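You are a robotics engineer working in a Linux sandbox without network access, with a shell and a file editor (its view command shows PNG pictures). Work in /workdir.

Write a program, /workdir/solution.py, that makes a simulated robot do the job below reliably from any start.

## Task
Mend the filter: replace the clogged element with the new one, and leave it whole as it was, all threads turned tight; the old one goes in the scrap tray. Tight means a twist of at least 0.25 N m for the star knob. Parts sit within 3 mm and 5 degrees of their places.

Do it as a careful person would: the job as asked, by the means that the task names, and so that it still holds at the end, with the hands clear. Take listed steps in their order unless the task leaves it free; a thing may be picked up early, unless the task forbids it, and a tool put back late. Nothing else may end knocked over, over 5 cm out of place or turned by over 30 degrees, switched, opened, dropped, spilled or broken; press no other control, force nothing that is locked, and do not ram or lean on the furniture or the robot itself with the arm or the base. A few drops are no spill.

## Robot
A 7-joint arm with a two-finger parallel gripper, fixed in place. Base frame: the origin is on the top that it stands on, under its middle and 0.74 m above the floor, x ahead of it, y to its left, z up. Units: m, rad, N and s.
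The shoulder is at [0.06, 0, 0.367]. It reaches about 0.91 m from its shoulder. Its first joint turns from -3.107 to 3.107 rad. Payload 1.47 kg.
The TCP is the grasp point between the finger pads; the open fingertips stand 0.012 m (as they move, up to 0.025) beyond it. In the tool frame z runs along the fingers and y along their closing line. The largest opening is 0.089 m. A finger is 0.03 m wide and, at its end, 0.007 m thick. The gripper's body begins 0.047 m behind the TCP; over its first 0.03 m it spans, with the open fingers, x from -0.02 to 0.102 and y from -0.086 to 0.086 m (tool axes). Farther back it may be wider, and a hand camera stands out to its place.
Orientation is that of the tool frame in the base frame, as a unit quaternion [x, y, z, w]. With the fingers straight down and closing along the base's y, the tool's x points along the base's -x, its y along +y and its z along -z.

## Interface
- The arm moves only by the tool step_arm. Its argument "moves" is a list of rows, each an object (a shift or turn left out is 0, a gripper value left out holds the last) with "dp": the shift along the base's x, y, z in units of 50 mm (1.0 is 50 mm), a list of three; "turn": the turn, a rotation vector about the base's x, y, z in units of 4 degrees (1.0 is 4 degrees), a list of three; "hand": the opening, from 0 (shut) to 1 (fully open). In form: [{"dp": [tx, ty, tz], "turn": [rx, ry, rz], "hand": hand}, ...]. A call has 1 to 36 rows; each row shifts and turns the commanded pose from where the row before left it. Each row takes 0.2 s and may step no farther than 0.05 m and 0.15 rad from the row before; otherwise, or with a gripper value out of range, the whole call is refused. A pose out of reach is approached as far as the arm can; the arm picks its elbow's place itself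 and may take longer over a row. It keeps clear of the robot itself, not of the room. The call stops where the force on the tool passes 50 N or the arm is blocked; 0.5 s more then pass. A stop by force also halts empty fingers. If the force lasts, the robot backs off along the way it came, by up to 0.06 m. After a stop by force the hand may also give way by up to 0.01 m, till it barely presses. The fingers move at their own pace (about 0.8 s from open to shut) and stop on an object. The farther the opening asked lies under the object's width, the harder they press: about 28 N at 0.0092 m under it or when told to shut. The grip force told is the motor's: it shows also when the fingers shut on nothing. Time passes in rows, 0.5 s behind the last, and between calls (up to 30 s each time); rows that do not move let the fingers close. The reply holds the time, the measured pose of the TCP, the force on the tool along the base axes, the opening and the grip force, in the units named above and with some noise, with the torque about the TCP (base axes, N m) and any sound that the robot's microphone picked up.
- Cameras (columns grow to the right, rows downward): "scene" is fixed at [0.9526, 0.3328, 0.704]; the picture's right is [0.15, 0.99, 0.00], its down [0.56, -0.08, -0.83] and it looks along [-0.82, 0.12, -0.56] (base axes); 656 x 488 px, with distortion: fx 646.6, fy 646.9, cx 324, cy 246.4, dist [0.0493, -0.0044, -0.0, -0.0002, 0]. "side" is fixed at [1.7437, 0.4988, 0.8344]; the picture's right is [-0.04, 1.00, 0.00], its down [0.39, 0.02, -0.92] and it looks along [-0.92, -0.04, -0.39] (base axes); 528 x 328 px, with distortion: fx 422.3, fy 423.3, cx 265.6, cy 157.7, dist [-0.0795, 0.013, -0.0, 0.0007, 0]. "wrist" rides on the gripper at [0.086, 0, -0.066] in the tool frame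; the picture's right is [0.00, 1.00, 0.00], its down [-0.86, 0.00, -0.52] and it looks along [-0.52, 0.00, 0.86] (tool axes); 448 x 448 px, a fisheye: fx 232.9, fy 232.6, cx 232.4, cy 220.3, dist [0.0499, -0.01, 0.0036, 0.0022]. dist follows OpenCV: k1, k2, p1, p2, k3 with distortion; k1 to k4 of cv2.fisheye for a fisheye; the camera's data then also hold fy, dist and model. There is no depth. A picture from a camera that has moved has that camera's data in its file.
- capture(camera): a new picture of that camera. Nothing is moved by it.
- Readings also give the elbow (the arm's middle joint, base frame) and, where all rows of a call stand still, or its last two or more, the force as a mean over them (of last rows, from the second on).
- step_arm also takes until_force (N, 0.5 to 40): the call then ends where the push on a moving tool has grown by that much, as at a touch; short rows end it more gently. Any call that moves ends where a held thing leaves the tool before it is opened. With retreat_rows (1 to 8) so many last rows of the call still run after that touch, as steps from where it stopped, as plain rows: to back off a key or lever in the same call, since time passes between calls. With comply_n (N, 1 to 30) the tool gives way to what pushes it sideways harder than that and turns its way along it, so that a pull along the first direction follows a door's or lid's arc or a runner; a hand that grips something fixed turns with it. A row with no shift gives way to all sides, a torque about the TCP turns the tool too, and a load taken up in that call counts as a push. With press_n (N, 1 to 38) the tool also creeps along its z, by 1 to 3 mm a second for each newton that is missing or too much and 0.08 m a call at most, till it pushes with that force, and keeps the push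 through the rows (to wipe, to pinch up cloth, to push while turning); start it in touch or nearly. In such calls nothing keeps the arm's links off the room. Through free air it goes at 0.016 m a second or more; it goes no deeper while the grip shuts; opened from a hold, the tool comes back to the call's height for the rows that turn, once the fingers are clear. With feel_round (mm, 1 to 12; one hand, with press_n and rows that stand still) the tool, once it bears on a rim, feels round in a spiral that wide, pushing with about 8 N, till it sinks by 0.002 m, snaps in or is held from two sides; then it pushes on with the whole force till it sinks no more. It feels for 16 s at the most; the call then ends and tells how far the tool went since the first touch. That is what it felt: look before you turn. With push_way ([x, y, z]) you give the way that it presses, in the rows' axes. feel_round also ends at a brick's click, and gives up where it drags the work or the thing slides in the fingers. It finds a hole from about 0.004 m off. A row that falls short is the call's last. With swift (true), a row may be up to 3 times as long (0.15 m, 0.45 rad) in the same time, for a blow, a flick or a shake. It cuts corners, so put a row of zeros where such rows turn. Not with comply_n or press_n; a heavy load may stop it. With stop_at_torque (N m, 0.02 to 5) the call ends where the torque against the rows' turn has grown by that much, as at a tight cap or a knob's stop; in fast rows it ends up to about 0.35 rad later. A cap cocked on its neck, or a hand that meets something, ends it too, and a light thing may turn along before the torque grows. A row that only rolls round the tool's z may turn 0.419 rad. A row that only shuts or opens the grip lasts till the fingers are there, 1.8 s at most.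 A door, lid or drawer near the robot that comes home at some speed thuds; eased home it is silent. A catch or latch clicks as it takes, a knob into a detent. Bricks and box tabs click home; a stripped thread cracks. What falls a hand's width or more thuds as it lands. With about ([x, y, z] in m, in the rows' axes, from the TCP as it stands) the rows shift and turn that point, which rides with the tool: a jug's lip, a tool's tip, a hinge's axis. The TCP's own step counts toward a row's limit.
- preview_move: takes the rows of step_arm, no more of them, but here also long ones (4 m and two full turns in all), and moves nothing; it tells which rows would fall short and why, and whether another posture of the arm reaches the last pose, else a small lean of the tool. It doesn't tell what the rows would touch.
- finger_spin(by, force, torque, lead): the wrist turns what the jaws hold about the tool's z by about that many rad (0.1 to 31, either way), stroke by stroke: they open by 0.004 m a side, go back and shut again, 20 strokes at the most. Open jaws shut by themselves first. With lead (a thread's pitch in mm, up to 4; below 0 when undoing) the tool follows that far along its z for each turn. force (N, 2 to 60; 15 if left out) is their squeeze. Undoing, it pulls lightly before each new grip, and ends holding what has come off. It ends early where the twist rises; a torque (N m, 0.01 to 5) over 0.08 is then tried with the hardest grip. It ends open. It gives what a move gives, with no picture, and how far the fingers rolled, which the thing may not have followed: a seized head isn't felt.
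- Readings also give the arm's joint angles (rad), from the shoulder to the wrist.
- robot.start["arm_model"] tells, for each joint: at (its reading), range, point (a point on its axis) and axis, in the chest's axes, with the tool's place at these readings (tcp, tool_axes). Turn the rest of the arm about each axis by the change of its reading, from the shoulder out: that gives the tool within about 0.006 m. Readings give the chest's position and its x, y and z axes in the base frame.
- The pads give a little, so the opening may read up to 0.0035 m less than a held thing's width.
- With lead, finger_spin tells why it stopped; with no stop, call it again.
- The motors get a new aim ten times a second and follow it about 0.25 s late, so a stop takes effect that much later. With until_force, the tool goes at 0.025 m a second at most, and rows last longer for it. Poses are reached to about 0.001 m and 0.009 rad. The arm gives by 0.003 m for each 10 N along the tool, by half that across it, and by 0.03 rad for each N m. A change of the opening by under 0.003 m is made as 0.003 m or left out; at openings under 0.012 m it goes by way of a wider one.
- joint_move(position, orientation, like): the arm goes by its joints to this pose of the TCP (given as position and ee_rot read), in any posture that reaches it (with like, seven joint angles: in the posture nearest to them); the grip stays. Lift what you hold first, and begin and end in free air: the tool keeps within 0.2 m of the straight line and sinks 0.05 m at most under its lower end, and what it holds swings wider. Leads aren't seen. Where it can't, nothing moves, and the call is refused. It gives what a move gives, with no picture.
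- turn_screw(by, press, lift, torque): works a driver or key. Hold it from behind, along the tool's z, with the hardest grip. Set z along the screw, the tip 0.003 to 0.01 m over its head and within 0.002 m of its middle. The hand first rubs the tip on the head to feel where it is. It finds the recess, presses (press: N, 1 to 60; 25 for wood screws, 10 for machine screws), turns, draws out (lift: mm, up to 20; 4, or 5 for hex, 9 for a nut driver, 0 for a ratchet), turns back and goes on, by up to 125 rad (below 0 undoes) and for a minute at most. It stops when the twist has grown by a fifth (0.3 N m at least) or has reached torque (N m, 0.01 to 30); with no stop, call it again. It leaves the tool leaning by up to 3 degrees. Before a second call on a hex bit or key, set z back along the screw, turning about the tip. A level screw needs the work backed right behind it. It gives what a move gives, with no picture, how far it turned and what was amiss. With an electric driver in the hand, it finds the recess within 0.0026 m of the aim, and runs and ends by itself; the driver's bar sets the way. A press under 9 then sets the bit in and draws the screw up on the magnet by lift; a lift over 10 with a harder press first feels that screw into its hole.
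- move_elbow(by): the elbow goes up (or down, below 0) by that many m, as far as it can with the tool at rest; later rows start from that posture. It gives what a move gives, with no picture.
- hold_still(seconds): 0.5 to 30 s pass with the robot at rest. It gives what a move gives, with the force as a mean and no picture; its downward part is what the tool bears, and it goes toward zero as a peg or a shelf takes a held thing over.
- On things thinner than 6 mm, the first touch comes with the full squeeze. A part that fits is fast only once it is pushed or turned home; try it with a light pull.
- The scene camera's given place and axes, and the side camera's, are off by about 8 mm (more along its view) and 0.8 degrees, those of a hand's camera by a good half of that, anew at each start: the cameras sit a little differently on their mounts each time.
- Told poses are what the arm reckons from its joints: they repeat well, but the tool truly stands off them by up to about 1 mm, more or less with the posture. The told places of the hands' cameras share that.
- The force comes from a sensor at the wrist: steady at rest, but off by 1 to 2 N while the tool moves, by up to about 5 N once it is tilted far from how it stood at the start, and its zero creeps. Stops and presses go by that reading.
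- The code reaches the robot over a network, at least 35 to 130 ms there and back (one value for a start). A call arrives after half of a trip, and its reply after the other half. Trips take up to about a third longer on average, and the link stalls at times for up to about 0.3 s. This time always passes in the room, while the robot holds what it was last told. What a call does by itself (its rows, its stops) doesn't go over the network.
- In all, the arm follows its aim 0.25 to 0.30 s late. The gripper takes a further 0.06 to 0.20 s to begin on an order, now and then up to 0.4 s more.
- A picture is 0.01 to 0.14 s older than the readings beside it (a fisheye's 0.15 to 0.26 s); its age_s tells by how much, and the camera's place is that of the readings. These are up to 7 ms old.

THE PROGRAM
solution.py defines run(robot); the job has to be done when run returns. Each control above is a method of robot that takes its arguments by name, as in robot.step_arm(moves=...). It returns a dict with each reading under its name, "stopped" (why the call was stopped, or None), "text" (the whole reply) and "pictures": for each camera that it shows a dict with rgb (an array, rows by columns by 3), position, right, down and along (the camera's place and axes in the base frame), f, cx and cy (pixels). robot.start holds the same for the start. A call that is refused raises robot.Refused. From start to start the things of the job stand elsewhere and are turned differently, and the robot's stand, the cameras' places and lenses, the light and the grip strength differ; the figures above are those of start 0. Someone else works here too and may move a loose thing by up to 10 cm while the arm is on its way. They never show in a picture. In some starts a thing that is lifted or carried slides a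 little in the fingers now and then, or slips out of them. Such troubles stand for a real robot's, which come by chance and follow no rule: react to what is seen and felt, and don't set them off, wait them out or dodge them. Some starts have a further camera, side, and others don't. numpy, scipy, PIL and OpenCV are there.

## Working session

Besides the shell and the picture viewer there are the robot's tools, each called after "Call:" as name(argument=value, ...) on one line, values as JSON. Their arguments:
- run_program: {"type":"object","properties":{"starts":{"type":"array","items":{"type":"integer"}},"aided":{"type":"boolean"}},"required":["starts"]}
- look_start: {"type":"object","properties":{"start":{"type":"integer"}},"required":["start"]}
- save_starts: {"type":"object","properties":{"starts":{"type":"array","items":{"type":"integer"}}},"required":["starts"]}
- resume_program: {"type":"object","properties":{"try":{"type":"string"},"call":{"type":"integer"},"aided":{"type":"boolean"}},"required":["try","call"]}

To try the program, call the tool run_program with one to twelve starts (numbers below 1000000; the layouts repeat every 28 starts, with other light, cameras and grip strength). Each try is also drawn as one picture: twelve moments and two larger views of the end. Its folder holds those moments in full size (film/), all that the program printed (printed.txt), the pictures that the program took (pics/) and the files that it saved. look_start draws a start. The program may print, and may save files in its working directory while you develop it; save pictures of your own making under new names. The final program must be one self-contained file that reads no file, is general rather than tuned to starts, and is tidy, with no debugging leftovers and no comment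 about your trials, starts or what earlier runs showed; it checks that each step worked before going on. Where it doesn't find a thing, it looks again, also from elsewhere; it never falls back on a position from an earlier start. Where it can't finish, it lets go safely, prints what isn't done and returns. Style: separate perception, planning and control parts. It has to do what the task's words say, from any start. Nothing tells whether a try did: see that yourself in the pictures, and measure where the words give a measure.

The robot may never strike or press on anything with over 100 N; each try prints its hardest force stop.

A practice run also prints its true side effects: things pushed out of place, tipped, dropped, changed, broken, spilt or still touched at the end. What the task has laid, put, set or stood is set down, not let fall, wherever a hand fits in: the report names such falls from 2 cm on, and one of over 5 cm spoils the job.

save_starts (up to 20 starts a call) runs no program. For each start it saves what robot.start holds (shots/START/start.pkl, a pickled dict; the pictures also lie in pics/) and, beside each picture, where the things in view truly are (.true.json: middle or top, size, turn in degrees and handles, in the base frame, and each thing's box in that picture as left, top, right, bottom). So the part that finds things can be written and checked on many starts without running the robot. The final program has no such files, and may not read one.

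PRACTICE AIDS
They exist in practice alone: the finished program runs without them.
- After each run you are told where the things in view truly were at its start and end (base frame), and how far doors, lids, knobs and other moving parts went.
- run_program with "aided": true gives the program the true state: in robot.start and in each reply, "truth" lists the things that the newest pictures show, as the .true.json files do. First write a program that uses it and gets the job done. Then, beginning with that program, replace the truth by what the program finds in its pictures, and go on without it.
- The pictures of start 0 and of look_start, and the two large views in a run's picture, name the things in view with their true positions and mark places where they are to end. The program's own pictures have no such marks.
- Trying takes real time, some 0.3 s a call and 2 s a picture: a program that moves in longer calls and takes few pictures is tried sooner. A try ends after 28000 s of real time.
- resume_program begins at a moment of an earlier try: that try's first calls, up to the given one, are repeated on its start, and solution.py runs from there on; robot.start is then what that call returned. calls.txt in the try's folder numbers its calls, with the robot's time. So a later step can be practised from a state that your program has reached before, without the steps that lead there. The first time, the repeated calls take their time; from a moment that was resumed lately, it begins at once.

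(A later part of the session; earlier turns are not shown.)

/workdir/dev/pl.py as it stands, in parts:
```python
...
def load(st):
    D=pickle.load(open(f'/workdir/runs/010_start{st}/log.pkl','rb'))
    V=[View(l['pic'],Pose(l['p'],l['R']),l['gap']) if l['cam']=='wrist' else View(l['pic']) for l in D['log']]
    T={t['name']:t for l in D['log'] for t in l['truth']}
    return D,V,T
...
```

```bash
cd /workdir && cat src/a_head.py src/e_plan.py src/f_arm.py
```

```text
"""Replace the clogged element of a coolant filter.

The filter is a stack on a threaded rod: element, brass cap, bowl, star knob.
The file has four parts: models of the things, perception, planning, control.
"""
from contextlib import suppress
from dataclasses import dataclass, field, replace
from itertools import islice, product

import cv2
import numpy as np
from scipy import ndimage
from scipy.optimize import least_squares, minimize
from scipy.spatial.transform import Rotation

UP = np.array([0.0, 0.0, 1.0])


class Trouble(Exception):
    """A step could not be finished."""


def unit(v):
    return v / np.maximum(np.linalg.norm(v, axis=-1, keepdims=True), 1e-12)


def rot(vector):
    return Rotation.from_rotvec(vector).as_matrix()


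def rotvec(matrix):
    return Rotation.from_matrix(matrix).as_rotvec()


def wrap(angle, period=2 * np.pi):
    return (angle + period / 2) % period - period / 2


def heading(angle):
    return np.array([np.cos(angle), np.sin(angle), 0.0])


def at(xy, z):
    return np.array([xy[0], xy[1], z], float)


@dataclass(frozen=True)
class Pose:
    """A place and axes. A part's origin is the middle of its foot, its z the bore."""
    p: np.ndarray
    R: np.ndarray = field(default_factory=lambda: np.eye(3))

    def __matmul__(self, other):
        return Pose(self.p + self.R @ other.p, self.R @ other.R)

    def inverse(self):
        return Pose(-self.R.T @ self.p, self.R.T)

    def to_outer(self, points):
        return np.asarray(points) @ self.R.T + self.p

    def to_inner(self, points):
        return (np.asarray(points) - self.p) @ self.R

    def shifted(self, by):
        return Pose(self.p + by, self.R)

    @property
    def axis(self):
        return self.R[:, 2]

    @property
    def tilt(self):
        return float(np.arccos(np.clip(self.R[2, 2], -1, 1)))

    @property
    def yaw(self):
        return float(np.arctan2(self.R[1, 0], self.R[0, 0]))


# ---------------------------------------------------------------------------
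# Planning
# ---------------------------------------------------------------------------

SHOULDER = np.array([0.06, 0.0, 0.367])
ARM_LENGTH, WRIST_LENGTH, WRIST_OFFSET = 0.649, 0.247, 0.076
EASY_SPARE = 0.012      # how far short of its full stretch the arm stays, where it can
FULL_GAP = 0.0888
MAX_TWIST = np.radians(152)
LEANS = np.radians([0, 12, 24, 36, 45, 54, -12, -24])
STEEP_LEANS = np.radians(np.arange(-35, 66, 5))
SURVEY_HEIGHT = 0.36


def box_distance(points, low, high):
    beyond = np.maximum(np.asarray(low) - points, points - np.asarray(high))
    return np.linalg.norm(np.maximum(beyond, 0), axis=-1) + np.minimum(beyond.max(-1), 0)


def cylinder_distance(points, radius, height):
    flat = np.stack([np.hypot(points[..., 0], points[..., 1]), points[..., 2]], -1)
    return box_distance(flat, (-radius, 0), (radius, height))


def balls(centres, radii=0.0):
    """Rows of x, y, z and radius."""
    return np.column_stack([centres, np.broadcast_to(radii, len(centres))])


def underside(shape):
    return (shape[:, 2] - shape[:, 3]).min()


class Bench:
    """What is known of the things on the bench."""

    def __init__(self, base, chart, leaflet):
        self.base, self.chart, self.leaflet = base, chart, leaflet
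        self.wall = leaflet and find_wall(chart, base, leaflet)
        self.axis = base.p      # the foot of the rod's axis
        self.tray = None
        self.parts = {}
        self.failed_grips = []  # tool poses from which a part could not be seen or taken

    def wall_distance(self, points):
        return np.full(points.shape[:-1], np.inf) if self.wall is None else -self.wall.to_inner(points)[..., 0]

    def fixed_distance(self, points):
        """The distance from each point to the filter's base and rod, the robot's stand, the wall and the leaflet."""
        local = self.base.to_inner(points)
        distances = [box_distance(local, -size * [1, 1, 0], size) for size in (PLATE + 0.004 * UP, PORTS)]
        distances += [cylinder_distance(local, BASE_RADIUS, BASE_HEIGHT), cylinder_distance(local, ROD_RADIUS, ROD_TOP),
                      box_distance(points, (-0.25, -0.19, 0), (0.17, 0.19, 0.105)), self.wall_distance(points)]
        if self.leaflet is not None:
            local, (width, depth, height) = self.leaflet.to_inner(points), LEAFLET_SIZE
            face = local @ [0, -0.89, 0.455]
            distances.append(np.maximum(box_distance(local, (-width / 2, 0, 0), (width / 2, depth, height)), face))
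        return np.min(distances, 0)

    def tray_distance(self, points):
        """The distance from each point to the tray's walls and floor."""
        if self.tray is None:
            return np.full(points.shape[:-1], np.inf)
        local, half = self.tray.to_inner(points), TRAY_SIZE * [0.5, 0.5, 1]
        hollow = box_distance(local, -half * [1, 1, 0] + 0.004, half + [-0.004, -0.004, 1])
        return np.maximum(box_distance(local, -half * [1, 1, 0], half), -hollow)

    def distance(self, points, ignore=()):
        """The distance from each point to the nearest thing."""
        distances = [cylinder_distance(pose.to_inner(points), part.radius, part.height)
                     for part, pose in self.parts.items() if part not in ignore]
        return np.min(distances + [self.fixed_distance(points), self.tray_distance(points)], 0)

    def room_for(self, shape, ignore=()):
        """The least distance between those balls and any thing."""
        return (self.distance(shape[:, :3], ignore) - shape[:, 3]).min()

    def hidden(self, points, eye):
        """Which points lie in or behind the fixed things, seen from the eye."""
        steps = np.linspace(0, 0.4, 40)[:, None, None] * unit(eye - points)
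        return (self.fixed_distance(points + steps) < 0).any(0)

    def on_rod(self, pose):
        """Whether a part at that pose has its bore round the rod, or over it."""
        return pose.tilt < 0.35 and np.linalg.norm((pose.to_outer((ROD_TOP - pose.p[2]) * UP) - self.axis)[:2]) < 0.012

    def over_tray(self, places):
        return (np.abs(self.tray.to_inner(places)[..., :2]) < TRAY_SIZE[:2] / 2).all(-1)

    def ground(self, places, part):
        """The points under those places on which the part would rest: on the bench,
        the tray's floor, the filter's plate or what is on the rod."""
        local = self.base.to_inner(places)
        heights = PLATE[2] * (np.abs(local[..., :2]) < PLATE[:2]).all(-1)
        if self.tray is not None:
            heights = heights + TRAY_FLOOR * self.over_tray(places)
        for other, pose in self.parts.items():
            if other != part and self.on_rod(pose):
                over = np.hypot(local[..., 0], local[..., 1]) < other.radius
                heights = np.maximum(heights, over * (pose.p[2] + other.height))
        return places * [1, 1, 0] + heights[..., None] * UP

    def in_tray(self, part):
        hull = self.parts[part].to_outer(part.hull())
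        return bool(self.over_tray(hull).all() and hull[:, 2].min() < TRAY_FLOOR + 0.008)

    def stands(self, part):
        """Whether the part stands upright on the bench or in the tray."""
        pose = self.parts[part]
        return pose.tilt < 0.1 and pose.p[2] < TRAY_FLOOR + 0.002

    def room_round(self, part):
        return self.distance(self.parts[part].to_outer(part.hull()), ignore=[part]).min()

    def failures_at(self, tool, angle=np.pi):
        """How many grips have failed near that pose, turned from it by that angle at most."""
        return sum(np.linalg.norm(other.p - tool.p) < 0.02 and np.linalg.norm(rotvec(other.R.T @ tool.R)) <= angle
                   for other in self.failed_grips)

    def shift_axis(self, axis):
        """Takes a better measure of the rod's axis, for the parts on the rod too."""
        self.parts = {part: Pose(at(axis, pose.p[2]), pose.R) if self.on_rod(pose) else pose
                      for part, pose in self.parts.items()}
        self.axis = axis

    def seat_of(self, part):
        return at(self.axis, part.seat_z)

    def tray_places(self):
        return self.tray.to_outer(box((0, -0.03, 0.03), (0, -0.015, 0.015), (TRAY_FLOOR,)))


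def forearm_shape(tool):
    """Balls that fill the wrist's joints and the forearm."""
    back = unit(at(SHOULDER - tool.p, 0))
    knuckle = tool.p - WRIST_LENGTH * tool.axis + WRIST_OFFSET * unit(back - (back @ tool.axis) * tool.axis)
    return balls(knuckle + np.arange(0, 0.17, 0.04)[:, None] * unit(SHOULDER + 0.1 * UP - knuckle), 0.056)


def hand_shape(tool, gap, held=None):
    """Balls that cover the hand, the forearm and what is held, given as (part, grip), also if that has slid."""
    points = [tool.to_outer(gripper_points(gap))]
    if held is not None:
        part, grip = held
        hull = (tool @ grip).to_outer(part.hull())
        points += [hull, hull - part.slide * UP]
    return np.vstack([balls(np.vstack(points)), balls(tool.to_outer(BULK[:, :3]), BULK[:, 3]), forearm_shape(tool)])


def tool_pose(place, yaw, lean=0.0):
    """The fingers point down, the camera stands towards `yaw`, and the fingertips lean that way."""
    return Pose(np.array(place, float), rot(yaw * UP) @ rot([0, -lean, 0]) @ np.diag([1.0, -1.0, -1.0]))


def azimuth(place):
    return float(np.arctan2(place[1], place[0] - SHOULDER[0]))


def stance(tool):
    """A tool pose as seen from the shoulder: azimuth, distance, height, wrist twist and lean."""
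    yaw = np.arctan2(tool.R[0, 1], -tool.R[1, 1])
    return np.array([azimuth(tool.p), np.linalg.norm((tool.p - SHOULDER)[:2]), tool.p[2],
                     wrap(azimuth(tool.p) - yaw), np.arctan2(tool.axis @ heading(yaw), -tool.axis[2])])


def from_stance(values):
    angle, distance, height, twist, lean = values
    return tool_pose(at(SHOULDER + distance * heading(angle), height), angle - twist, lean)


def spare_reach(tool):
    """How much farther the arm could stretch at that pose."""
    offset = tool.p - WRIST_LENGTH * tool.axis - SHOULDER
    along = offset @ tool.axis
    return ARM_LENGTH - np.hypot(along, np.linalg.norm(offset - along * tool.axis) - WRIST_OFFSET)


def within_reach(tool):
    """The pose, drawn towards the robot as far as the arm's length asks."""
    while spare_reach(tool) < EASY_SPARE:
        tool = tool.shifted(0.005 * unit(at(SHOULDER - tool.p, 0)))
    return tool


def line(start, end, step=0.045, turn=0.14):
    """The rows' poses on the straight way between two poses."""
    shift, rotation = end.p - start.p, rotvec(end.R @ start.R.T)
    count = int(max(1, np.ceil(np.linalg.norm(shift) / step), np.ceil(np.linalg.norm(rotation) / turn)))
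    return [Pose(start.p + share * shift, rot(share * rotation) @ start.R) for share in np.arange(1, count + 1) / count]


def sweep(start, end):
    """The rows' poses on a way round the robot's stand that keeps within the wrist's range and the arm's reach."""
    first, last = stance(start), stance(end)
    change = np.abs(last - first)
    count = int(np.ceil(max(np.hypot(change[0] * max(first[1], last[1]), np.hypot(change[1], change[2])) / 0.04,
                            (change[0] + change[3] + change[4]) / 0.135, 1)))
    between = [within_reach(from_stance(first + share * (last - first))) for share in np.arange(1, count) / count]
    poses = [start] + between + [end]
    return [pose for a, b in zip(poses, poses[1:]) for pose in line(a, b)]


def route(bench, start, end, gap, held=None):
    """Rows' poses from start to end: up, across at the lowest height that clears everything, and down."""
    lowest, room = max(start.p[2], end.p[2]), 0.006
    if np.linalg.norm((end.p - start.p)[:2]) > 0.04:
        below = max(pose.p[2] - underside(hand_shape(pose, gap, held)) for pose in (start, end))
        tallest = NEW.height if held and held[0] == BOWL else BOWL.height
        lowest, room = below + tallest + 0.006, 0.012  # over anything that may have been moved
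    for height in np.arange(lowest, max(lowest, 0.43) + 0.001, 0.008):
        up, over = (within_reach(Pose(at(pose.p, max(height, pose.p[2])), pose.R)) for pose in (start, end))
        across = sweep(up, over)
        shape = np.vstack([hand_shape(pose, gap, held) for pose in across])
        if min(bench.room_for(shape), underside(shape)) > room:
            return line(start, up) + across + line(over, end)
    raise Trouble("there is no clear way for the arm")


def opening_for(part):
    return min(FULL_GAP, part.grip_width + 0.028)


def grip_pose(part, pose, yaw, lean, roll=0.0):
    """The tool's pose for a grip with that yaw, lean and roll round the part, clear of what the part rests on."""
    tool = Pose(pose.to_outer(part.pinch_z * UP), rot(roll * pose.axis) @ tool_pose(pose.p, yaw, lean).R)
    tool = tool.shifted((part.pinch_z - part.grip_z) * tool.axis)
    pad = part.grip_width / 2 + 0.008
    tips = tool.to_outer(box((-0.015, 0.015), (-pad, pad), (fingertip_reach(part.grip_width),)))
    return tool.shifted(max(0.0, pose.to_outer(part.hull())[:, 2].min() + 0.003 - tips[:, 2].min()) * UP)


def clears_bench(tool, part):
    """Whether the hand, holding the part, stays off the bench top."""
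    points = gripper_points(part.grip_width)
    return bool((tool.to_outer(points)[:, 2] > np.where(points[:, 2] > -0.02, 0.0015, 0.007)).all())


def pose_cost(bench, tool, part, shut=False):
    """How awkward it is to come down on the part to that pose; infinite where it can't be done."""
    gap = 0.0 if shut else opening_for(part)
    _, distance, _, twist, lean = stance(tool)
    cramped = distance - WRIST_LENGTH * np.sin(lean) * np.cos(twist) < 0.2 or underside(forearm_shape(tool)) < 0.02
    spare = min(spare_reach(tool), spare_reach(tool.shifted(0.10 * UP)))
    if abs(twist) > MAX_TWIST or cramped or spare < 0.002 or not clears_bench(tool, part):
        return np.inf
    shape = hand_shape(tool, gap)
    room = bench.room_for(np.vstack([shape, shape + [0, 0, 0.03, 0]]), ignore=[part])
    if room < 0.002 or bench.tray_distance(tool.to_outer(between_fingers(gap))).min() < 0:
        return np.inf
    risk = 4 * (1 - min(room, 0.03) / 0.03) ** 2 + 3 * bench.failures_at(tool, 0.7) + 20 * (spare < EASY_SPARE)
    return 0.3 * abs(twist) + 4 * abs(lean) + risk


def setting_pose(part, grip, place, yaw, tilt=0.0):
    """The tool's pose, with that yaw, in which a part held so rests on the place with that tilt."""
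    upright, by_ends = np.arctan2(grip.axis[0], -grip.axis[2]), abs(grip.axis[1]) > 0.9
    R = tool_pose(place, yaw, 0.0 if by_ends else upright - np.sign(upright) * tilt).R
    lowest = (grip.to_outer(part.hull()) @ R.T)[:, 2].min()
    return Pose(place - at(R @ part.middle(grip), lowest), R)


def foot_heading(pose):
    return np.arctan2(-pose.axis[1], -pose.axis[0])


def best_setting(bench, part, grip, places, tilt=0.0):
    """The cost and the tool's pose of the best way to set a held part down at the first of the places,
    or else at another. A part that is laid down has to be handy for the next grip."""
    def cost(tool):
        total, pose = pose_cost(bench, tool, part), tool @ grip
        if tilt > part.rights_itself and np.isfinite(total):
            if bench.distance(pose.to_outer(part.hull())).min() < 0.02:
                return np.inf
            total += pose_cost(bench, grip_pose(part, pose, foot_heading(pose), min(0.6 * tilt, 0.95)), part)
        return total

    options = []
    for place, twist in product(places, np.arange(-5, 6) * np.pi / 6):
        tool = setting_pose(part, grip, place, azimuth(place) + twist, tilt)
        options.append((cost(tool) + 20 * np.linalg.norm(place - places[0]), tool))
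    return min(options, key=lambda item: item[0])


def grip_yaws(part, pose):
    """Yaws for a grip on a part that stands on one of its ends; the knob is taken across its flats."""
    if part.lobe_depth:
        return pose.yaw + np.pi / 12 + np.arange(12) * np.pi / 6
    return azimuth(pose.p) + np.arange(24) * np.pi / 12


def best_grip(bench, part, pose, goals=()):
    """The tool's pose for the best grip on a standing part that is to go to one of the goals.
    A part that is too far off for a full grip is taken with the pads' far corners."""
    for leans, short in ((LEANS, 0.0), (STEEP_LEANS, 0.006), (STEEP_LEANS, 0.012)):
        options = []
        for lean in leans:
            tools = [grip_pose(part, pose, yaw, lean).shifted(-short * heading(yaw)) for yaw in grip_yaws(part, pose)]
            onward = best_setting(bench, part, tools[0].inverse() @ pose, goals)[0] if len(goals) else 0.0
            options += [(min(onward, 50) + pose_cost(bench, tool, part), tool) for tool in tools]
        cost, tool = min(options, key=lambda item: item[0])
        if np.isfinite(cost):
            return tool
    raise Trouble(f"the hand finds no room to take the {part.name}")


def least_tilt(part, grip):
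    """The least tilt at which a part held so can be let go on the bench, and the tool's lean there; or None."""
    for tilt in (0.0, part.rights_itself) + part.rests:
        tool = setting_pose(part, grip, np.zeros(3), 0.0, tilt)
        lean = stance(tool)[4]
        if abs(lean) < STEEP_LEANS[-1] + 0.03 and clears_bench(tool, part):
            return tilt, lean
    return None


def ranked(options):
    """Of options given as (cost, ...), those that can be done, cheapest first and without their costs."""
    return [option[1:] for option in sorted(options, key=lambda item: item[0]) if np.isfinite(option[0])]


def turning_grips(bench, part, lying):
    """Grips on a fallen part, best first, as (tool pose, the part as gripped, its pose, the tilt to set it down with).
    The hand leans one way to take it and the other way to set it down, which turns it towards upright."""
    tall, on_end = part.height > 0.05, abs(lying.axis[2]) > 0.97
    pinches = np.linspace(part.pinch_z, part.height - part.pinch_z, 5) if tall else [part.pinch_z]
    spare = (opening_for(part) - part.grip_width) / 2
    variants = [(0, 0), (0, -spare), (0, spare)]           # off centre, a finger gets in beside a wall
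    variants += [(-0.3, 0), (0.3, 0)] * (tall and not on_end)  # rolled round the part, the hand reaches farther
    options = []
    for pose, pinch in product([lying] + [flipped(part, lying)] * (part in ELEMENTS), pinches):
        gripped = part.gripped_at(pinch)
        for yaw, lean in product(grip_yaws(part, pose) if on_end else foot_heading(pose) + [0, np.pi], STEEP_LEANS):
            grip = grip_pose(gripped, pose, yaw, lean).inverse() @ pose
            setting = grip.to_outer(part.hull())[:, 2].min() > -0.044 and least_tilt(part, grip)
            if setting:
                tilt, last_lean = setting
                for roll, aside in variants:
                    tool = grip_pose(gripped, pose, yaw, lean, roll)
                    tool = tool.shifted(aside * tool.R[:, 1])
                    cost = 12 * tilt + 4 * abs(last_lean) + lean ** 2 + last_lean ** 2 + 3 * bool(roll or aside)
                    options.append((cost + pose_cost(bench, tool, part), tool, gripped, pose, tilt))
    return ranked(options)


def end_grips(bench, part, lying):
    """Grips on a lying element by its two ends, to lay it down in a better place; given like turning grips."""
    gripped = replace(part.gripped_at(part.height / 2), grip_width=part.height)
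    yaws = foot_heading(lying) + np.array([-1, 1]) * np.pi / 2
    tools = [grip_pose(gripped, lying, yaw, lean) for yaw, lean in product(yaws, STEEP_LEANS)]
    return ranked([(pose_cost(bench, tool, gripped), tool, gripped, lying, np.pi / 2) for tool in tools])


def drags(bench, part, lying):
    """Ways to draw a fallen part into the open, best first, as (pose of the shut fingers on top of it, shift)."""
    hull = lying.to_outer(part.hull())
    top = at(part.middle(lying), hull[:, 2].max() + fingertip_reach(0))
    options = []
    for yaw, sign, behind in product(foot_heading(lying) + np.arange(4) * np.pi / 2, (-1, 1), (0.01, 0)):
        way = sign * heading(yaw)
        tool, shift = tool_pose(top - behind * way, yaw), 0.045 * way
        cost = max(pose_cost(bench, end, part, shut=True) for end in (tool, tool.shifted(shift))) - 200 * behind
        options.append((cost - 1000 * bench.distance(hull + shift / 2, ignore=[part]).min(), tool, shift))
    return ranked(options)


def free_spots(bench, part, near):
    """Places on bare bench for the part, best first: near that point, in easy reach and apart from everything."""
    places, room = bench.chart.points[::2, ::2].reshape(-1, 3), bench.chart.room[::2, ::2].reshape(-1)
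    places, room = places[room > 0.03], room[room > 0.03]
    room = np.minimum(room, bench.distance(places + 0.01 * UP, ignore=[part]))
    distance = np.linalg.norm((places - SHOULDER)[:, :2], axis=1)
    costs = np.linalg.norm((places - near)[:, :2], axis=1) + 3 * np.maximum(0.095 - room, 0)
    costs += 2 * np.maximum(np.abs(distance - 0.5) - 0.09, 0)
    costs[(room < part.radius + 0.015) | (distance < 0.3) | (distance > 0.69)] = np.inf
    while np.isfinite(costs.min()):
        place = places[costs.argmin()]
        costs[np.linalg.norm(places - place, axis=1) < 0.05] = np.inf
        yield place


def tour_places(chart, home):
    """Places in easy reach, on either side of that one, with bare bench all round below them."""
    places = chart.points[chart.room > 0.12]
    places = places[np.abs(np.linalg.norm((places - SHOULDER)[:, :2], axis=1) - 0.46) < 0.16]
    aims = [SHOULDER + 0.46 * heading(azimuth(home) + turn) for turn in (0.7, -0.7) if len(places)]
    return [at(places[np.linalg.norm(places - aim, axis=1).argmin()], SURVEY_HEIGHT) for aim in aims]


def outlook_over(bench, point):
    """The place high over the bench, in easy reach and clear of the wall, from which to look round that point."""
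    distance = np.clip(np.linalg.norm((point - SHOULDER)[:2]), 0.3, 0.62)
    places = [at(SHOULDER + distance * heading(angle), SURVEY_HEIGHT - 0.03)
              for angle in np.linspace(azimuth(point), azimuth(bench.axis), 30)]
    return next((place for place in places if bench.wall_distance(place) > 0.14), places[-1])


def outlook_places(bench, near):
    """Places from which to look round: over that point first, then round it."""
    around = [near + 0.22 * heading(azimuth(near) + turn) for turn in np.radians([90, -90, 180, 0])]
    places = []
    for point in [near] + around + [bench.axis]:
        place = outlook_over(bench, point)
        if all(np.linalg.norm(place - other) > 0.1 for other in places):
            places.append(place)
    return places


# ---------------------------------------------------------------------------
# Control
# ---------------------------------------------------------------------------

class Arm:
    """Moves the arm and takes pictures. `aim` is the commanded pose, `pose` the measured one."""

    def __init__(self, robot):
        self.robot = robot
        self._read(robot.start)
        self.aim = self.pose
        self.fixed_cameras = sorted(name for name in robot.start["pictures"] if name != "wrist")
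        self.mount = self.pose.inverse() @ View(robot.start["pictures"]["wrist"]).told
        self.mount_error = np.zeros(6)

    def _read(self, reply):
        self.pose = Pose(np.array(reply["position"]), Rotation.from_quat(reply["ee_rot"]).as_matrix())
        self.gap, self.stopped = reply["finger_gap"], reply["stopped"]
        self.force, self.torque = np.array(reply["contact_force"]), np.array(reply["torque"])

    def wrist_view(self):
        view = View(self.robot.capture(camera="wrist")["pictures"]["wrist"], self.mount, self.gap)
        view.camera = view.mounted(self.mount_error)
        return view

    def fixed_view(self, name):
        return View(self.robot.capture(camera=name)["pictures"][name])

    def look_round(self, place, direction=1):
        """Four views, a quarter turn apart, from that place close by; fewer if the hand is stopped."""
        self.move(tool_pose(place, azimuth(place) - direction * 0.75 * np.pi), still=2)
        views = [self.wrist_view()]
        while len(views) < 4 and not self.stopped:
            self.roll(direction * np.pi / 2, still=2)
            views.append(self.wrist_view())
        return views

    @staticmethod
    def _rows(path):
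        return [{"dp": ((b.p - a.p) / 0.05).tolist(), "turn": (np.degrees(rotvec(b.R @ a.R.T)).round(6) / 4).tolist()}
                for a, b in zip(path, path[1:])]

    def can_follow(self, poses):
        """Whether the arm would get through the poses; nothing is moved."""
        picked = np.unique(np.linspace(0, len(poses) - 1, 30).round().astype(int))
        with suppress(self.robot.Refused):
            reply = self.robot.preview_move(moves=self._rows([self.aim] + [poses[i] for i in picked]))
            return "fall short" not in reply["text"]
        return True

    def follow(self, poses, gap=None, still=0, **guards):
        """Runs through the poses, a row each. False if the arm was stopped or fell short."""
        poses = list(poses) + [poses[-1]] * still
        for first in range(0, len(poses), 36):
            path = [self.aim] + poses[first:first + 36]
            rows = self._rows(path)
            if gap is not None:
                rows[0]["hand"] = min(1.0, gap / FULL_GAP)
            self._read(self.robot.step_arm(moves=rows, **guards))
            self.aim = path[-1]
            short = self.pose.inverse() @ self.aim
            if self.stopped or np.linalg.norm(short.p) > 0.008 or np.linalg.norm(rotvec(short.R)) > 0.05:
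                self.aim = self.pose
                return False
        return True

    def move(self, target, **options):
        return self.follow(line(self.aim, target), **options)

    def lift(self, height, **options):
        return self.move(within_reach(self.aim.shifted(height * UP)), **options)

    def trim(self):
        """At rest in free air: takes up part of what lies between the aim and the measured pose."""
        shift, turn = self.pose.p - self.aim.p, rotvec(self.pose.R @ self.aim.R.T)
        self.aim = Pose(self.aim.p + 0.35 * shift, rot(0.35 * turn) @ self.aim.R)

    def feel(self, place, force=3.0, step=0.005):
        """Shifts the TCP slowly to the place, `step` a row. True if something was touched on the way."""
        start = self.aim
        if self.follow(line(start, Pose(place, start.R), step), until_force=force):
            return False
        if "row's line" in (self.stopped or ""):
            way = unit(place - start.p)
            self.aim = start.shifted(way * ((self.pose.p - start.p) @ way))
        return True

    def lower(self, place, force=3.0, gentle=0.008):
        """Feels its way down, most gently within `gentle` of the place.
        Gives how far above the place it touched, or None if it touched nothing."""
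        touched = self.aim.p[2] > place[2] + gentle + 0.001 and self.feel(place + gentle * UP, force)
        touched = touched or self.feel(place - gentle * UP, force, 0.001)
        return self.pose.p[2] - place[2] if touched else None

    def jump(self, target):
        """Goes to a pose in free air, by the joints where it can, so that it arrives with the elbow up."""
        like = [azimuth(target.p), 0.4, 0, 1.7, 0, 1.0, stance(target)[3]]
        try:
            self._read(self.robot.joint_move(position=target.p.tolist(), like=like,
                                             orientation=Rotation.from_matrix(target.R).as_quat().tolist()))
            self.aim = self.pose if self.stopped else target
        except self.robot.Refused:
            self.follow(sweep(self.aim, target), still=2)
        if self.stopped:
            raise Trouble(f"the arm was stopped: {self.stopped}")

    def set_gap(self, gap):
        self._read(self.robot.step_arm(moves=[{"hand": min(1.0, gap / FULL_GAP)}]))

    def roll(self, angle, shift=0 * UP, **options):
        """Turns the hand about the vertical, anticlockwise from above, and shifts it meanwhile."""
        count = int(np.ceil(abs(angle) / 0.4))
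        poses = [Pose(self.aim.p + share * shift, rot(share * angle * UP) @ self.aim.R)
                 for share in np.arange(1, count + 1) / count]
        return self.follow(poses, **options)

    def feel_for_hole(self):
        """Lets what is held feel round for its hole and sink in."""
        self._read(self.robot.step_arm(moves=[{}] * 3, press_n=8, feel_round=4, push_way=[0, 0, -1]))
        self.aim = self.pose

    def spin_home(self, torque):
        """Turns what the jaws hold clockwise till the twist rises to the torque, and ends open."""
        self._read(self.robot.finger_spin(by=3.0, force=28, torque=torque, lead=PITCH * 1000))
        self.aim = self.pose
```

```bash
cd /workdir && cat src/d_find.py; tail -30 solution.py
```

```text
def grid(centre, half, step):
    """Points on the bench's plane, in a square round the centre."""
    line = np.arange(-half, half + step / 2, step)
    return at(centre, 0) + np.stack(np.meshgrid(line, line, [0.0], indexing="ij"), -1)[:, :, 0]


def outline_score(view, hull, places, cue):
    """How well the cue fills the hull's outline and ends at it, for the hull shifted
    to each place. Also gives the share of the outline that is in the picture."""
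    pixels = view.project(places[:, None] + hull)
    angles = np.arange(10) * np.pi / 5
    ways = np.stack([np.cos(angles), np.sin(angles)], -1)
    rim = np.take_along_axis(pixels, (pixels @ ways.T).argmax(1)[..., None], 1)
    rim = np.concatenate([rim, (rim + np.roll(rim, -1, 1)) / 2], 1)
    ways = np.vstack([ways, unit(ways + np.roll(ways, -1, 0))])
    middle = rim.mean(1, keepdims=True)
    size = np.linalg.norm(rim - middle, axis=-1).min(1)[:, None, None]
    inside = np.concatenate([middle + share * (rim - middle) for share in (0.35, 0.8)], 1)
    outside = rim + ways * (1.5 + 0.15 * size)

    def mean(samples):
        shown = view.sample(view.valid, samples)
        return (view.sample(view.cues[cue], samples) * shown).sum(1) / (shown.sum(1) + 1), shown.mean(1)

    (filled, shown), (spilt, _) = mean(inside), mean(outside)
    return filled - 0.8 * spilt, shown


def bore_score(view, part, places):
    """How much each place looks like a standing element: a dark bore in a lighter, even ring."""
    top = places[:, None] + part.height * UP
    bore = view.project(top + part.ring(0, 0.004, 5))
    ring = view.project(top + part.ring(0, 0.015, 10))
    around = view.sample(view.levels["dark"], ring)
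    contrast = view.sample(view.levels["dark"], bore).mean(1) - around.max(1)
    coloured = sum(view.sample(view.cues[cue], ring).mean(1) for cue in ("blue", "red", "brass"))
    return ramp(contrast, 0, 1.0) * (1 - coloured), view.sample(view.valid, ring).min(1)


def best_places(views, places, look_at, scorer, hidden=None, count=4, apart=0.02):
    """The best-scoring places, as (score, place). A view counts only where it
    shows the point `look_at` above the place."""
    total, weight = np.zeros(len(places)), np.zeros(len(places))
    for view in views:
        score, shown = scorer(view, places)
        shown = shown * (shown > 0.4)
        if hidden is not None:
            likely = score > 0.1
            shown[likely] *= ~hidden(places[likely] + look_at, view.camera.p)
        total, weight = total + score * shown, weight + shown
    scores, found = total / (weight + 0.3), []
    while len(found) < count and len(scores) and scores.max() > 0.12:
        best = scores.argmax()
        found.append((float(scores[best]), places[best]))
        scores = np.where(np.linalg.norm(places - places[best], axis=1) < apart, -1, scores)
    return found


def showing(views, places, offsets, cue):
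    """The places at which some view shows the cue at most of the offsets."""
    places = places.reshape(-1, 3)
    return places[np.max([view.cue_at(cue, places[:, None] + offsets)[0].mean(1) for view in views], 0) > 0.4]


def snap(pose, corners, views, cue, sign=1):
    """Slides and turns the pose on the bench till the cue (times the sign) falls most
    across the sides of a flat polygon, given by its corners."""
    ends = np.roll(corners, -1, 0)
    points = corners + np.linspace(0.05, 0.95, 14)[:, None, None] * (ends - corners)
    outward = unit((corners + ends) / 2 - corners.mean(0)) * np.array([0.002, 0.005, 0.012])[:, None, None, None]

    def moved(x):
        return pose @ Pose(at(0.01 * x, 0), rot(0.04 * x[2] * UP))

    def cost(x):
        total, sides = 0.0, moved(x).to_outer([points - outward, points + outward])
        for view in views:
            (inner, outer), (shown, also) = view.cue_at(cue, sides)
            total += sign * ((outer - inner) * shown * also).sum()
        return total

    return moved(minimize(cost, np.zeros(3), method="Nelder-Mead",
                          options={"initial_simplex": np.eye(4, 3), "xatol": 0.03, "fatol": 1, "maxfev": 150}).x)


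def find_filter(views, centre=(0, 0), half=0.9, least=0.3):
    """Likely places of the closed filter, best first: a blue bowl under a dark knob."""
    bowl = BOWL.hull() * [1, 1, 0.88] + (BOWL.seat_z + 0.012) * UP
    knob = KNOB.ring(KNOB.seat_z + 0.018, 0.008, 6)

    def scorer(view, places):
        score, shown = outline_score(view, bowl, places, "blue")
        return score + 0.3 * view.cue_at("dark", places[:, None] + knob)[0].mean(1), shown

    places = showing(views, grid(centre, half, 0.005), BOWL.ring(0.135, 0.027, 6), "blue")
    found = best_places(views, places, 0.1 * UP, scorer, count=3, apart=0.05)
    return [place for score, place in found if score > least]


def find_tray(views, centre, half):
    """The red tray's pose, or None."""
    hull = box(*[(-size / 2, size / 2) for size in TRAY_SIZE[:2]], (0, TRAY_SIZE[2]))
    places = showing(views, grid(centre, half, 0.006), CAP.ring(0.02, 0.04, 6), "red")
    found = []
    for R in (rot(turn * UP) for turn in np.arange(12) * np.pi / 12):
        def scorer(view, places):
            return outline_score(view, hull @ R.T, places, "red")
        found += [(score, Pose(place, R)) for score, place in best_places(views, places, 0.02 * UP, scorer, count=1)]
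    score, pose = max(found, key=lambda item: item[0], default=(0, None))
    return snap(pose, hull[[1, 3, 7, 5]], views, "red") if score > 0.4 else None


def find_base(views, axis):
    """The pose of the filter's base; its x runs through the two brass ports."""
    ports = box((-0.064, -0.054, 0.054, 0.064), (-0.005, 0.005), (0.032,))
    poses = [Pose(axis, rot(turn * UP)) for turn in np.radians(np.arange(0, 180, 2))]
    scores = [sum(view.cue_at("brass", pose.to_outer(ports))[0].sum() for view in views) for pose in poses]
    return poses[ndimage.gaussian_filter1d(scores, 2, mode="wrap").argmax()]


class BenchMap:
    """The bench top seen from above: where its wood is bare, and where paper shows."""
    STEP, HALF = 0.005, 0.6

    def __init__(self, views, centre):
        self.views, self.points = views, grid(centre, self.HALF, self.STEP)
        wood, shown = map(np.array, zip(*(view.cue_at("wood", self.points) for view in views)))
        paper = np.array([view.cue_at("paper", self.points)[0] for view in views])
        self.seen = shown.any(0)
        self.wood = cv2.medianBlur((wood * shown).max(0), 3)
        self.paper = (paper * shown).sum(0) / np.maximum(shown.sum(0), 1) * (1 - self.wood)
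        self.room = ndimage.distance_transform_edt(np.pad(self.wood > 0.5, 1))[1:-1, 1:-1] * self.STEP

    def leaflet(self):
        """The pose of the middle of the leaflet's front edge (its y runs to the back), or None."""
        half = LEAFLET_SIZE[0] / 2
        offsets, best = grid((0, 0), half + 0.04, self.STEP), (0.05, None)
        wood = np.where(self.seen, self.wood, 0.2).astype(np.float32)
        paper = np.where(self.seen, self.paper, 0.3).astype(np.float32)

        def mean(image, mask):
            return np.maximum(cv2.filter2D(image, -1, (mask / mask.sum()).astype(np.float32),
                                           borderType=cv2.BORDER_CONSTANT), 0)

        for R in (rot(turn * UP) for turn in np.radians(np.arange(0, 360, 3))):
            x, y, _ = np.moveaxis(offsets @ R, -1, 0)
            across, front = np.abs(x) < half, (y > 0.002) & (y < 0.03)
            score = mean(wood, across & (y < 0) & (y > -0.02)) * mean(paper, across & (y > 0) & (y < 0.025))
            score *= mean(1 - wood, across & (y > 0) & (y < 0.12))
            for side in (-1, 1):
                score *= mean(wood, (side * x > half + 0.008) & (side * x < half + 0.04) & front)
            score *= (self.points - self.points.mean((0, 1))) @ R[:, 1] > 0  # it faces the filter
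            if score.max() > best[0]:
                best = (score.max(), Pose(self.points[np.unravel_index(score.argmax(), score.shape)], R))
        return best[1] and snap(best[1], LEAFLET_FACE, self.views, "wood", -1)


def find_wall(chart, base, leaflet):
    """The pose of the bench's edge behind the leaflet, where the wall rises; its x runs into the wall."""
    R = max((base.R @ rot(turn * UP) for turn in np.arange(4) * np.pi / 2), key=lambda R: R[:, 0] @ leaflet.R[:, 1])
    way, solid = R[:, 0], chart.room > 0.02
    behind_leaflet = leaflet.to_outer(LEAFLET_SIZE * [0, 1, 0]) @ way
    return Pose(way * (chart.points[solid] @ way + chart.room[solid]).max(initial=behind_leaflet), R)


def fit_turned(part, pose, views, freedom, reaches=(7, 4, 2, 1.5)):
    """Fits a part near that pose, from each turn of its lobes. Gives its pose and the share confirmed."""
    starts = [Pose(pose.p, pose.R @ rot(turn * UP)) for turn in (KNOB_TURNS if part.lobe_depth else (0.0,))]
    return max((fit_part(part, start, views, freedom, reaches) for start in starts), key=lambda fit: fit[1])


def outline_places(part, pose, views, places, hidden, count):
    """The best places, as (score, place), by which to shift the pose so that the part's colour fills it."""
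    def scorer(view, places):
        return outline_score(view, pose.to_outer(part.hull()), places, part.colour)
    return best_places(views, places, pose.to_outer(part.height * UP) * UP + 0.01 * UP, scorer, hidden, count)


def standing_fits(part, views, centre, half, bench):
    """Fits, as (pose, share confirmed), of the part standing upright in that square."""
    if part in ELEMENTS:
        places = showing(views, bench.ground(grid(centre, half, 0.002), part), [part.height * UP], "dark")
        found = best_places(views, places, part.height * UP, lambda v, p: bore_score(v, part, p), bench.hidden)
    else:
        body = part.ring(0.8 * part.height, 0.4 * part.radius, 5)
        places = showing(views, bench.ground(grid(centre, half, 0.003), part), body, part.colour)
        found = outline_places(part, Pose(np.zeros(3)), views, places, bench.hidden, 4)
    places = [place for _, place in found] + [bench.ground(centre, part)]
    return [fit_turned(part, Pose(place), views, ON_BENCH) for place in places]


def fallen_fits(part, views, centre, half, bench):
    """Fits of the part lying in that square."""
    body = part.ring(part.radius, 0.4 * part.radius, 5)
    places = showing(views, bench.ground(grid(centre, half, 0.15 * part.radius), part), body, part.colour)
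    fits = []
    for tilt in part.rests:
        level, found = tilt == np.pi / 2, []
        for turn in np.arange(1 if tilt == np.pi else 8 if level else 16) * np.pi / 8:
            best = outline_places(part, part.resting(tilt, turn), views, places, bench.hidden, 2)
            found += [(score, turn, place) for score, place in best]
        for _, turn, place in sorted(found, key=lambda item: -item[0])[:3]:
            for way in (turn, turn + np.pi) if level else (turn,):
                pose = part.resting(tilt, way).shifted(place)
                fits.append(fit_turned(FALLEN[part], pose, views, np.vstack([ON_BENCH, [0, 0, 0, *0.3 * pose.axis]])))
    return fits


def rod_fits(part, views, axis):
    """Fits of the part on the rod, at its seat or caught above it."""
    heights = np.linspace(part.seat_z, ROD_TOP, 1 + int((ROD_TOP - part.seat_z) / 0.007))
    return [fit_turned(part, Pose(at(axis, height)), views, ON_ROD) for height in heights]


def propped_fits(part, views, fits, bench):
    """The best of the fits, let free to rise and lean, where something there could prop the part up."""
    starts = [pose for pose, _ in sorted(fits, key=lambda fit: -fit[1])[:4]]
    for pose, share in (fit_part(FALLEN[part], pose, views, TUMBLED, (10, 7, 4, 2, 1.5)) for pose in starts):
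        hull = pose.to_outer(part.hull())
        if hull[:, 2].min() > -0.002 and -0.004 < bench.distance(hull, ignore=[part]).min() < 0.002:
            yield pose, share - 0.12


def best_fit(fits, least):
    pose, share = max(fits, key=lambda fit: fit[1], default=(None, 0))
    return pose if share > least else None


def find_standing(part, views, centre, half, bench, least=CONFIRMED):
    """The pose of the part where it stands upright in that square, or None."""
    return best_fit(standing_fits(part, views, centre, half, bench), least)


def hollowness(views, top):
    """How much darker the bowl's upper end is in its middle than at its rim."""
    contrasts = []
    for view in views:
        inside, rim = (view.project(top + BOWL.ring(0, share * BOWL.radius, 24)) for share in (0.6, 0.95))
        if view.sample(view.valid, rim).min() > 0.99:
            darkness = view.levels["dark"]
            contrasts.append(np.median(view.sample(darkness, inside)) - np.percentile(view.sample(darkness, rim), 70))
    return np.mean(contrasts) if contrasts else 0.0


def on_wrong_end(part, pose, views):
    """Whether the pose has the bowl's open mouth up while the views show its closed top, or the other way round."""
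    if part != BOWL or abs(pose.axis[2]) < 0.9:
        return False
    return (hollowness(views, part.middle(pose) + part.height / 2 * UP) > 0.35) != (pose.axis[2] < 0)


def part_fits(part, views, centre, half, bench):
    """Fits of the part in that square, whichever way it stands or lies, but not where another part is."""
    others = [other.middle(pose) for other, pose in bench.parts.items() if other != part and not bench.on_rod(pose)]

    def possible(fits):
        return [(pose, share) for pose, share in fits if not on_wrong_end(part, pose, views)
                and all(np.linalg.norm(part.middle(pose) - other) > 0.02 for other in others)]

    upright = part if part in ELEMENTS else FALLEN[part]
    fits = possible(standing_fits(upright, views, centre, half, bench) + fallen_fits(part, views, centre, half, bench))
    fits += possible(propped_fits(part, views, fits, bench))
    if np.abs(bench.axis - centre)[:2].max() < half:
        fits += rod_fits(replace(part, grazing=upright.grazing), views, bench.axis)
    return fits


def find_part(part, views, centre, half, bench):
    """The pose of the part in that square, or None."""
    pose = best_fit(part_fits(part, views, centre, half, bench), CONFIRMED)
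    return flipped(part, pose) if pose and part in ELEMENTS and pose.tilt > 2.5 else pose


def axis_from_grips(grips, guess):
    """The rod's axis from grips on the knob, given as (tool pose, force). While the thread holds
    the knob, the middle of the fingers lies over the rod along their closing line."""
    ways = np.array([tool.R[:2, 1] for tool, _ in grips])
    offsets = [tool.R[:2, 1] @ (tool.p + 0.0001 * force - guess)[:2] for tool, force in grips]
    return guess + at(np.linalg.solve(ways.T @ ways + 0.2 * np.eye(2), ways.T @ offsets), 0)
class _Logged:
    replay = False
    def __init__(s, robot):
        s.r = robot; s.start = robot.start; s.Refused = robot.Refused; s.n = 0; s.time = robot.start['time']
        s.f = open('log.pkl', 'wb'); _pickle.dump(('start', {}, _pack(s.start)), s.f)
    def __getattr__(s, name):
        def call(**kw):
            try: reply = getattr(s.r, name)(**kw)
            except s.Refused as e:
                _pickle.dump((name, kw, str(e)), s.f); s.f.flush(); note('REFUSED', name, str(e)); raise
            s.n += 1; s.time = reply.get('time', s.time)
            _pickle.dump((name, kw, _pack(reply)), s.f); s.f.flush()
            return reply
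        return call
_run = run
def run(robot):
    global _ROBOT
    _ROBOT = robot if getattr(robot, 'replay', False) is True else _Logged(robot)
    try: _run(_ROBOT)
    except Exception:
        if _ROBOT.replay: raise
        note('EXC'); open('notes.txt', 'a').write(_tb.format_exc()); print(_tb.format_exc()[-500:])

def _do(job):
    job.arm.fixed_cameras = []
    print('guesses', [g[:2].round(2).tolist() for g in job.filter_guesses()], 'stopped', job.arm.stopped)
    job.survey(); print('axis', job.bench.axis.round(3), 'wall %.2f' % job.bench.wall_distance(job.bench.axis))
    for near in (job.bench.axis + 0.5 * job.bench.wall.R[:, 0] + s * job.bench.wall.R[:, 1] for s in (-0.4, 0.4)):
        n = len(job.look_round(outlook_over(job.bench, near))); print('look', n, '%.2f' % job.bench.wall_distance(job.arm.pose.p), end='; ')
Job.do = _do
```

```bash
cd /workdir && ls runs | tail -5; python3 - <<'E'
import pickle,numpy as np,glob
np.set_printoptions(precision=3,suppress=True)
f=open(glob.glob('runs/053_start405/log.pkl')[0],'rb')
while True:
    try: n,kw,r=pickle.load(f)
    except EOFError: break
    if isinstance(r,str): print(n,kw,r); continue
    if n=='capture': print('capture'); continue
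    print(n,{k:(np.round(v,3) if k!='moves' else len(v)) for k,v in kw.items()},np.array(r['position']),r.get('stopped'),np.array(r.get('joint angles',r.get('joint_angles',[]))))
    print('   ',r['text'][:300].replace('\n',' | '))
E
python3 - <<'E'
import pickle,numpy as np,glob
for s in sorted(glob.glob('/workdir/shots/*/start.pkl'),key=lambda p:int(p.split('/')[-2])):
    d=pickle.load(open(s,'rb')); p=np.array(d['position'])
    print(s.split('/')[-2],p.round(2),'r %.2f'%np.hypot(p[0]-.06,p[1]),end=' | ')
E
```

```text
052_start407
053_start403
053_start405
053_start406
053_start408
start {} [-0.223  0.485  0.404] None [ 1.74   0.319  0.443  1.445 -0.136  1.408 -0.955]
    time: 0.0 | position: [-0.2228, 0.4851, 0.4039] | ee_rot: [0.0, 1.0, -0.001, 0.001] | contact_force: [0.0, 0.0, 0.0] | torque: [0.0, 0.0, 0.0] | finger_gap: 0.0888 | grasp_force: 0.1 | joint angles: [1.74, 0.319, 0.443, 1.445, -0.136, 1.408, -0.955] | elbow: [0.0149, 0.1309, 0.6299] | chest position: [-0.0001, -0.0, 
joint_move {'position': [-0.2228, 0.4851, 0.4039], 'like': [2.098601572069109, 0.4, 0, 1.7, 0, 1.0, np.float64(2.356194490192345)], 'orientation': [0.9917171955308123, -0.12844066368755888, 0.0, 0.0]} it found no way there; nothing moved
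step_arm {'moves': 28} [-0.223  0.485  0.404] stopped in row 3: the arm was blocked (arm near the robot's body); the commanded pose is now the measured one [ 1.749  0.318  0.433  1.445 -0.133  1.408 -0.778]
    time: 1.3 | position: [-0.2229, 0.4851, 0.4037] | ee_rot: [0.089, 0.996, -0.001, 0.001] | contact_force: [-0.1, -0.1, 0.1] | torque: [0.01, 0.0, -0.01] | finger_gap: 0.0888 | grasp_force: 0.2 | joint angles: [1.749, 0.318, 0.433, 1.445, -0.133, 1.408, -0.778] | elbow: [0.0142, 0.131, 0.6301] | joints allow a turn abo
step_arm {'moves': 2} [-0.222  0.485  0.483] None [ 1.784  0.379  0.45   1.133 -0.162  1.665 -0.773]
    time: 2.3 | position: [-0.2224, 0.4848, 0.4827] | ee_rot: [0.089, 0.996, 0.0, 0.0] | contact_force: [-0.1, 0.2, -0.9] | torque: [-0.03, -0.03, 0.0] | finger_gap: 0.0888 | grasp_force: 0.0 | joint angles: [1.784, 0.379, 0.45, 1.133, -0.162, 1.665, -0.773] | elbow: [0.005, 0.144, 0.6219] | joints allow a turn about the
0 [0.42 0.24 0.37] r 0.44 | 1 [-0.18 -0.46  0.42] r 0.52 | 2 [ 0.01 -0.45  0.35] r 0.46 | 3 [0.39 0.36 0.4 ] r 0.49 | 4 [ 0.17 -0.47  0.37] r 0.48 | 5 [0.35 0.06 0.41] r 0.30 | 6 [0.01 0.37 0.38] r 0.37 | 7 [ 0.38 -0.1   0.44] r 0.33 | 8 [0.26 0.43 0.37] r 0.48 | 9 [ 0.2 -0.3  0.4] r 0.33 | 10 [0.07 0.42 0.37] r 0.42 | 11 [0.38 0.16 0.37] r 0.36 | 12 [0.38 0.08 0.44] r 0.33 | 13 [-0.27  0.46  0.38] r 0.57 | 14 [0.36 0.18 0.4 ] r 0.34 | 15 [-0.05 -0.42  0.34] r 0.44 | 16 [ 0.25 -0.28  0.41] r 0.34 | 17 [0.38 0.07 0.41] r 0.33 | 18 [0.42 0.2  0.37] r 0.41 | 19 [ 0.16 -0.36  0.35] r 0.37 | 20 [ 0.3  -0.25  0.37] r 0.34 | 21 [0.14 0.35 0.37] r 0.36 | 22 [0.35 0.12 0.41] r 0.31 | 23 [-0.08  0.52  0.41] r 0.53 | 24 [ 0.39 -0.04  0.44] r 0.33 | 25 [ 0.37 -0.29  0.36] r 0.43 | 26 [ 0.45 -0.02  0.4 ] r 0.39 | 27 [0.37 0.13 0.42] r 0.34 | 
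```

```bash
cd /workdir && python3 - <<'E'
import pickle,numpy as np,glob
np.set_printoptions(precision=3,suppress=True,linewidth=200)
def load(p):
    f=open(p,'rb'); L=[]
    while True:
        try: L.append(pickle.load(f))
        except EOFError: return L
L=load('runs/053_start405/log.pkl')
print(L[2][2]['text']); print(L[2][1]['moves'][:4]); print(L[0][2]['text'][:900])
print(L[0][2]['arm_model'])
E
grep -l "near the robot's body" runs/*/calls.txt runs/*/notes.txt runs/*/printed.txt 2>/dev/null | head; head -5 runs/053_start405/calls.txt; ls runs/053_start405 runs/053_start405/film
```

```text
time: 1.3
position: [-0.2229, 0.4851, 0.4037]
ee_rot: [0.089, 0.996, -0.001, 0.001]
contact_force: [-0.1, -0.1, 0.1]
torque: [0.01, 0.0, -0.01]
finger_gap: 0.0888
grasp_force: 0.2
joint angles: [1.749, 0.318, 0.433, 1.445, -0.133, 1.408, -0.778]
elbow: [0.0142, 0.131, 0.6301]
joints allow a turn about the tool's z of: [0.0, -2.618]
chest position: [-0.0001, -0.0, 0.3672]
chest axes: [[1.0, 0.0, 0.0], [0.0, 1.0, 0.0], [0.0, 0.0, 1.0]]
stops so far: 1
stopped in row 3: the arm was blocked (arm near the robot's body); the commanded pose is now the measured one
[{'dp': [0.0, 1.1102230246251565e-15, 0.0], 'turn': [0.028679, -0.0007725, -1.872682]}, {'dp': [0.0, 0.0, 0.0], 'turn': [0.00021475, 0.0010815, -1.8726815]}, {'dp': [0.0, 0.0, 0.0], 'turn': [0.000354, 0.00104425, -1.8726815]}, {'dp': [0.0, 0.0, 0.0], 'turn': [0.000487, 0.00098925, -1.8726815]}]
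time: 0.0
position: [-0.2228, 0.4851, 0.4039]
ee_rot: [0.0, 1.0, -0.001, 0.001]
contact_force: [0.0, 0.0, 0.0]
torque: [0.0, 0.0, 0.0]
finger_gap: 0.0888
grasp_force: 0.1
joint angles: [1.74, 0.319, 0.443, 1.445, -0.136, 1.408, -0.955]
elbow: [0.0149, 0.1309, 0.6299]
chest position: [-0.0001, -0.0, 0.3672]
chest axes: [[1.0, -0.0002, 0.0], [0.0002, 1.0, 0.0], [0.0, 0.0, 1.0]]
{'at': [1.74062, 0.31887, 0.44349, 1.44531, -0.13701, 1.40935, -0.9547], 'range': [[-3.05433, 3.05433], [-2.02458, 2.05949], [-3.05433, 3.05433], [-0.05236, 3.15905], [-3.05433, 3.05433], [-1.65806, 3.10669], [-3.05433, 3.05433]], 'point': [[0.06, 0.0, 0.0], [0.06, 0.0, 0.0], [0.0445, 0.0906, 0.2783], [0.0147, 0.1311, 0.2634], [-0.1792, 0.4233, 0.2836], [-0.1792, 0.4233, 0.2836], [-0.223, 0.4852, 0.1865]], 'axis': [[0.0, 0.0, 1.0], [-0.9856, -0.1691, 0.0], [-0.053, 0.309, 0.9496], [-0.8214, -0.5542, 0.1345], [-0.57, 0.8055, -0.1622], [-0.8162, -0.5777, -0.0002], [0.001, -0.001, -1.0]], 'slides': [False, False, False, False, False, False, False], 'tcp': [-0.2228, 0.485, 0.0367], 'tool_axes': [[-1.0, 0.0002, -0.001], [0.0002, 1.0, -0.001], [0.001, -0.001, -1.0]]}
runs/053_start405/notes.txt
runs/053_start405/printed.txt
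1 1.3 s step_arm
2 2.3 s step_arm
runs/053_start405:
calls.txt
film
film.png
log.pkl
notes.txt
pics
printed.txt
solution.py

runs/053_start405/film:
00_0s.png
01_0s.png
02_0s.png
03_0s.png
04_0s.png
05_0s.png
06_2s.png
07_2s.png
08_2s.png
09_2s.png
10_2s.png
11_2s.png
```

```bash
cd /workdir && cat > dev/blocks.py <<'E'
import pickle,numpy as np,glob,sys
np.set_printoptions(precision=2,suppress=True,linewidth=200)
def load(p):
    f=open(p,'rb')
    while True:
        try: yield pickle.load(f)
        except Exception: return
Q=[]
for p in sorted(glob.glob('runs/0[2-5]*/log.pkl')):
    for i,(n,kw,r) in enumerate(load(p)):
        if isinstance(r,str):
            if n=='joint_move': print(p[5:-8],i,'REF',np.array(kw['position']),r[:60])
            continue
        if 'position' not in r: continue
        q=r.get('joint angles',r.get('joint_angles'))
        if q is not None: Q.append(list(q)+list(r['position']))
        if r.get('stopped') and 'body' in r['stopped']: print(p[5:-8],i,n,np.array(r['position']),np.array(q),r['stopped'][:70])
np.save('dev/Q.npy',np.array(Q)); print(len(Q))
E
timeout 550 python3 dev/blocks.py | tail -40
```

```text
052_start400 187 REF [0.5  0.41 0.33] it found no way there; nothing moved
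053_start405 1 REF [-0.22  0.49  0.4 ] it found no way there; nothing moved
053_start405 2 step_arm [-0.22  0.49  0.4 ] [ 1.75  0.32  0.43  1.45 -0.13  1.41 -0.78] stopped in row 3: the arm was blocked (arm near the robot's body); the
053_start406 66 REF [-0.11  0.28  0.33] it found no way there; nothing moved
21405
```

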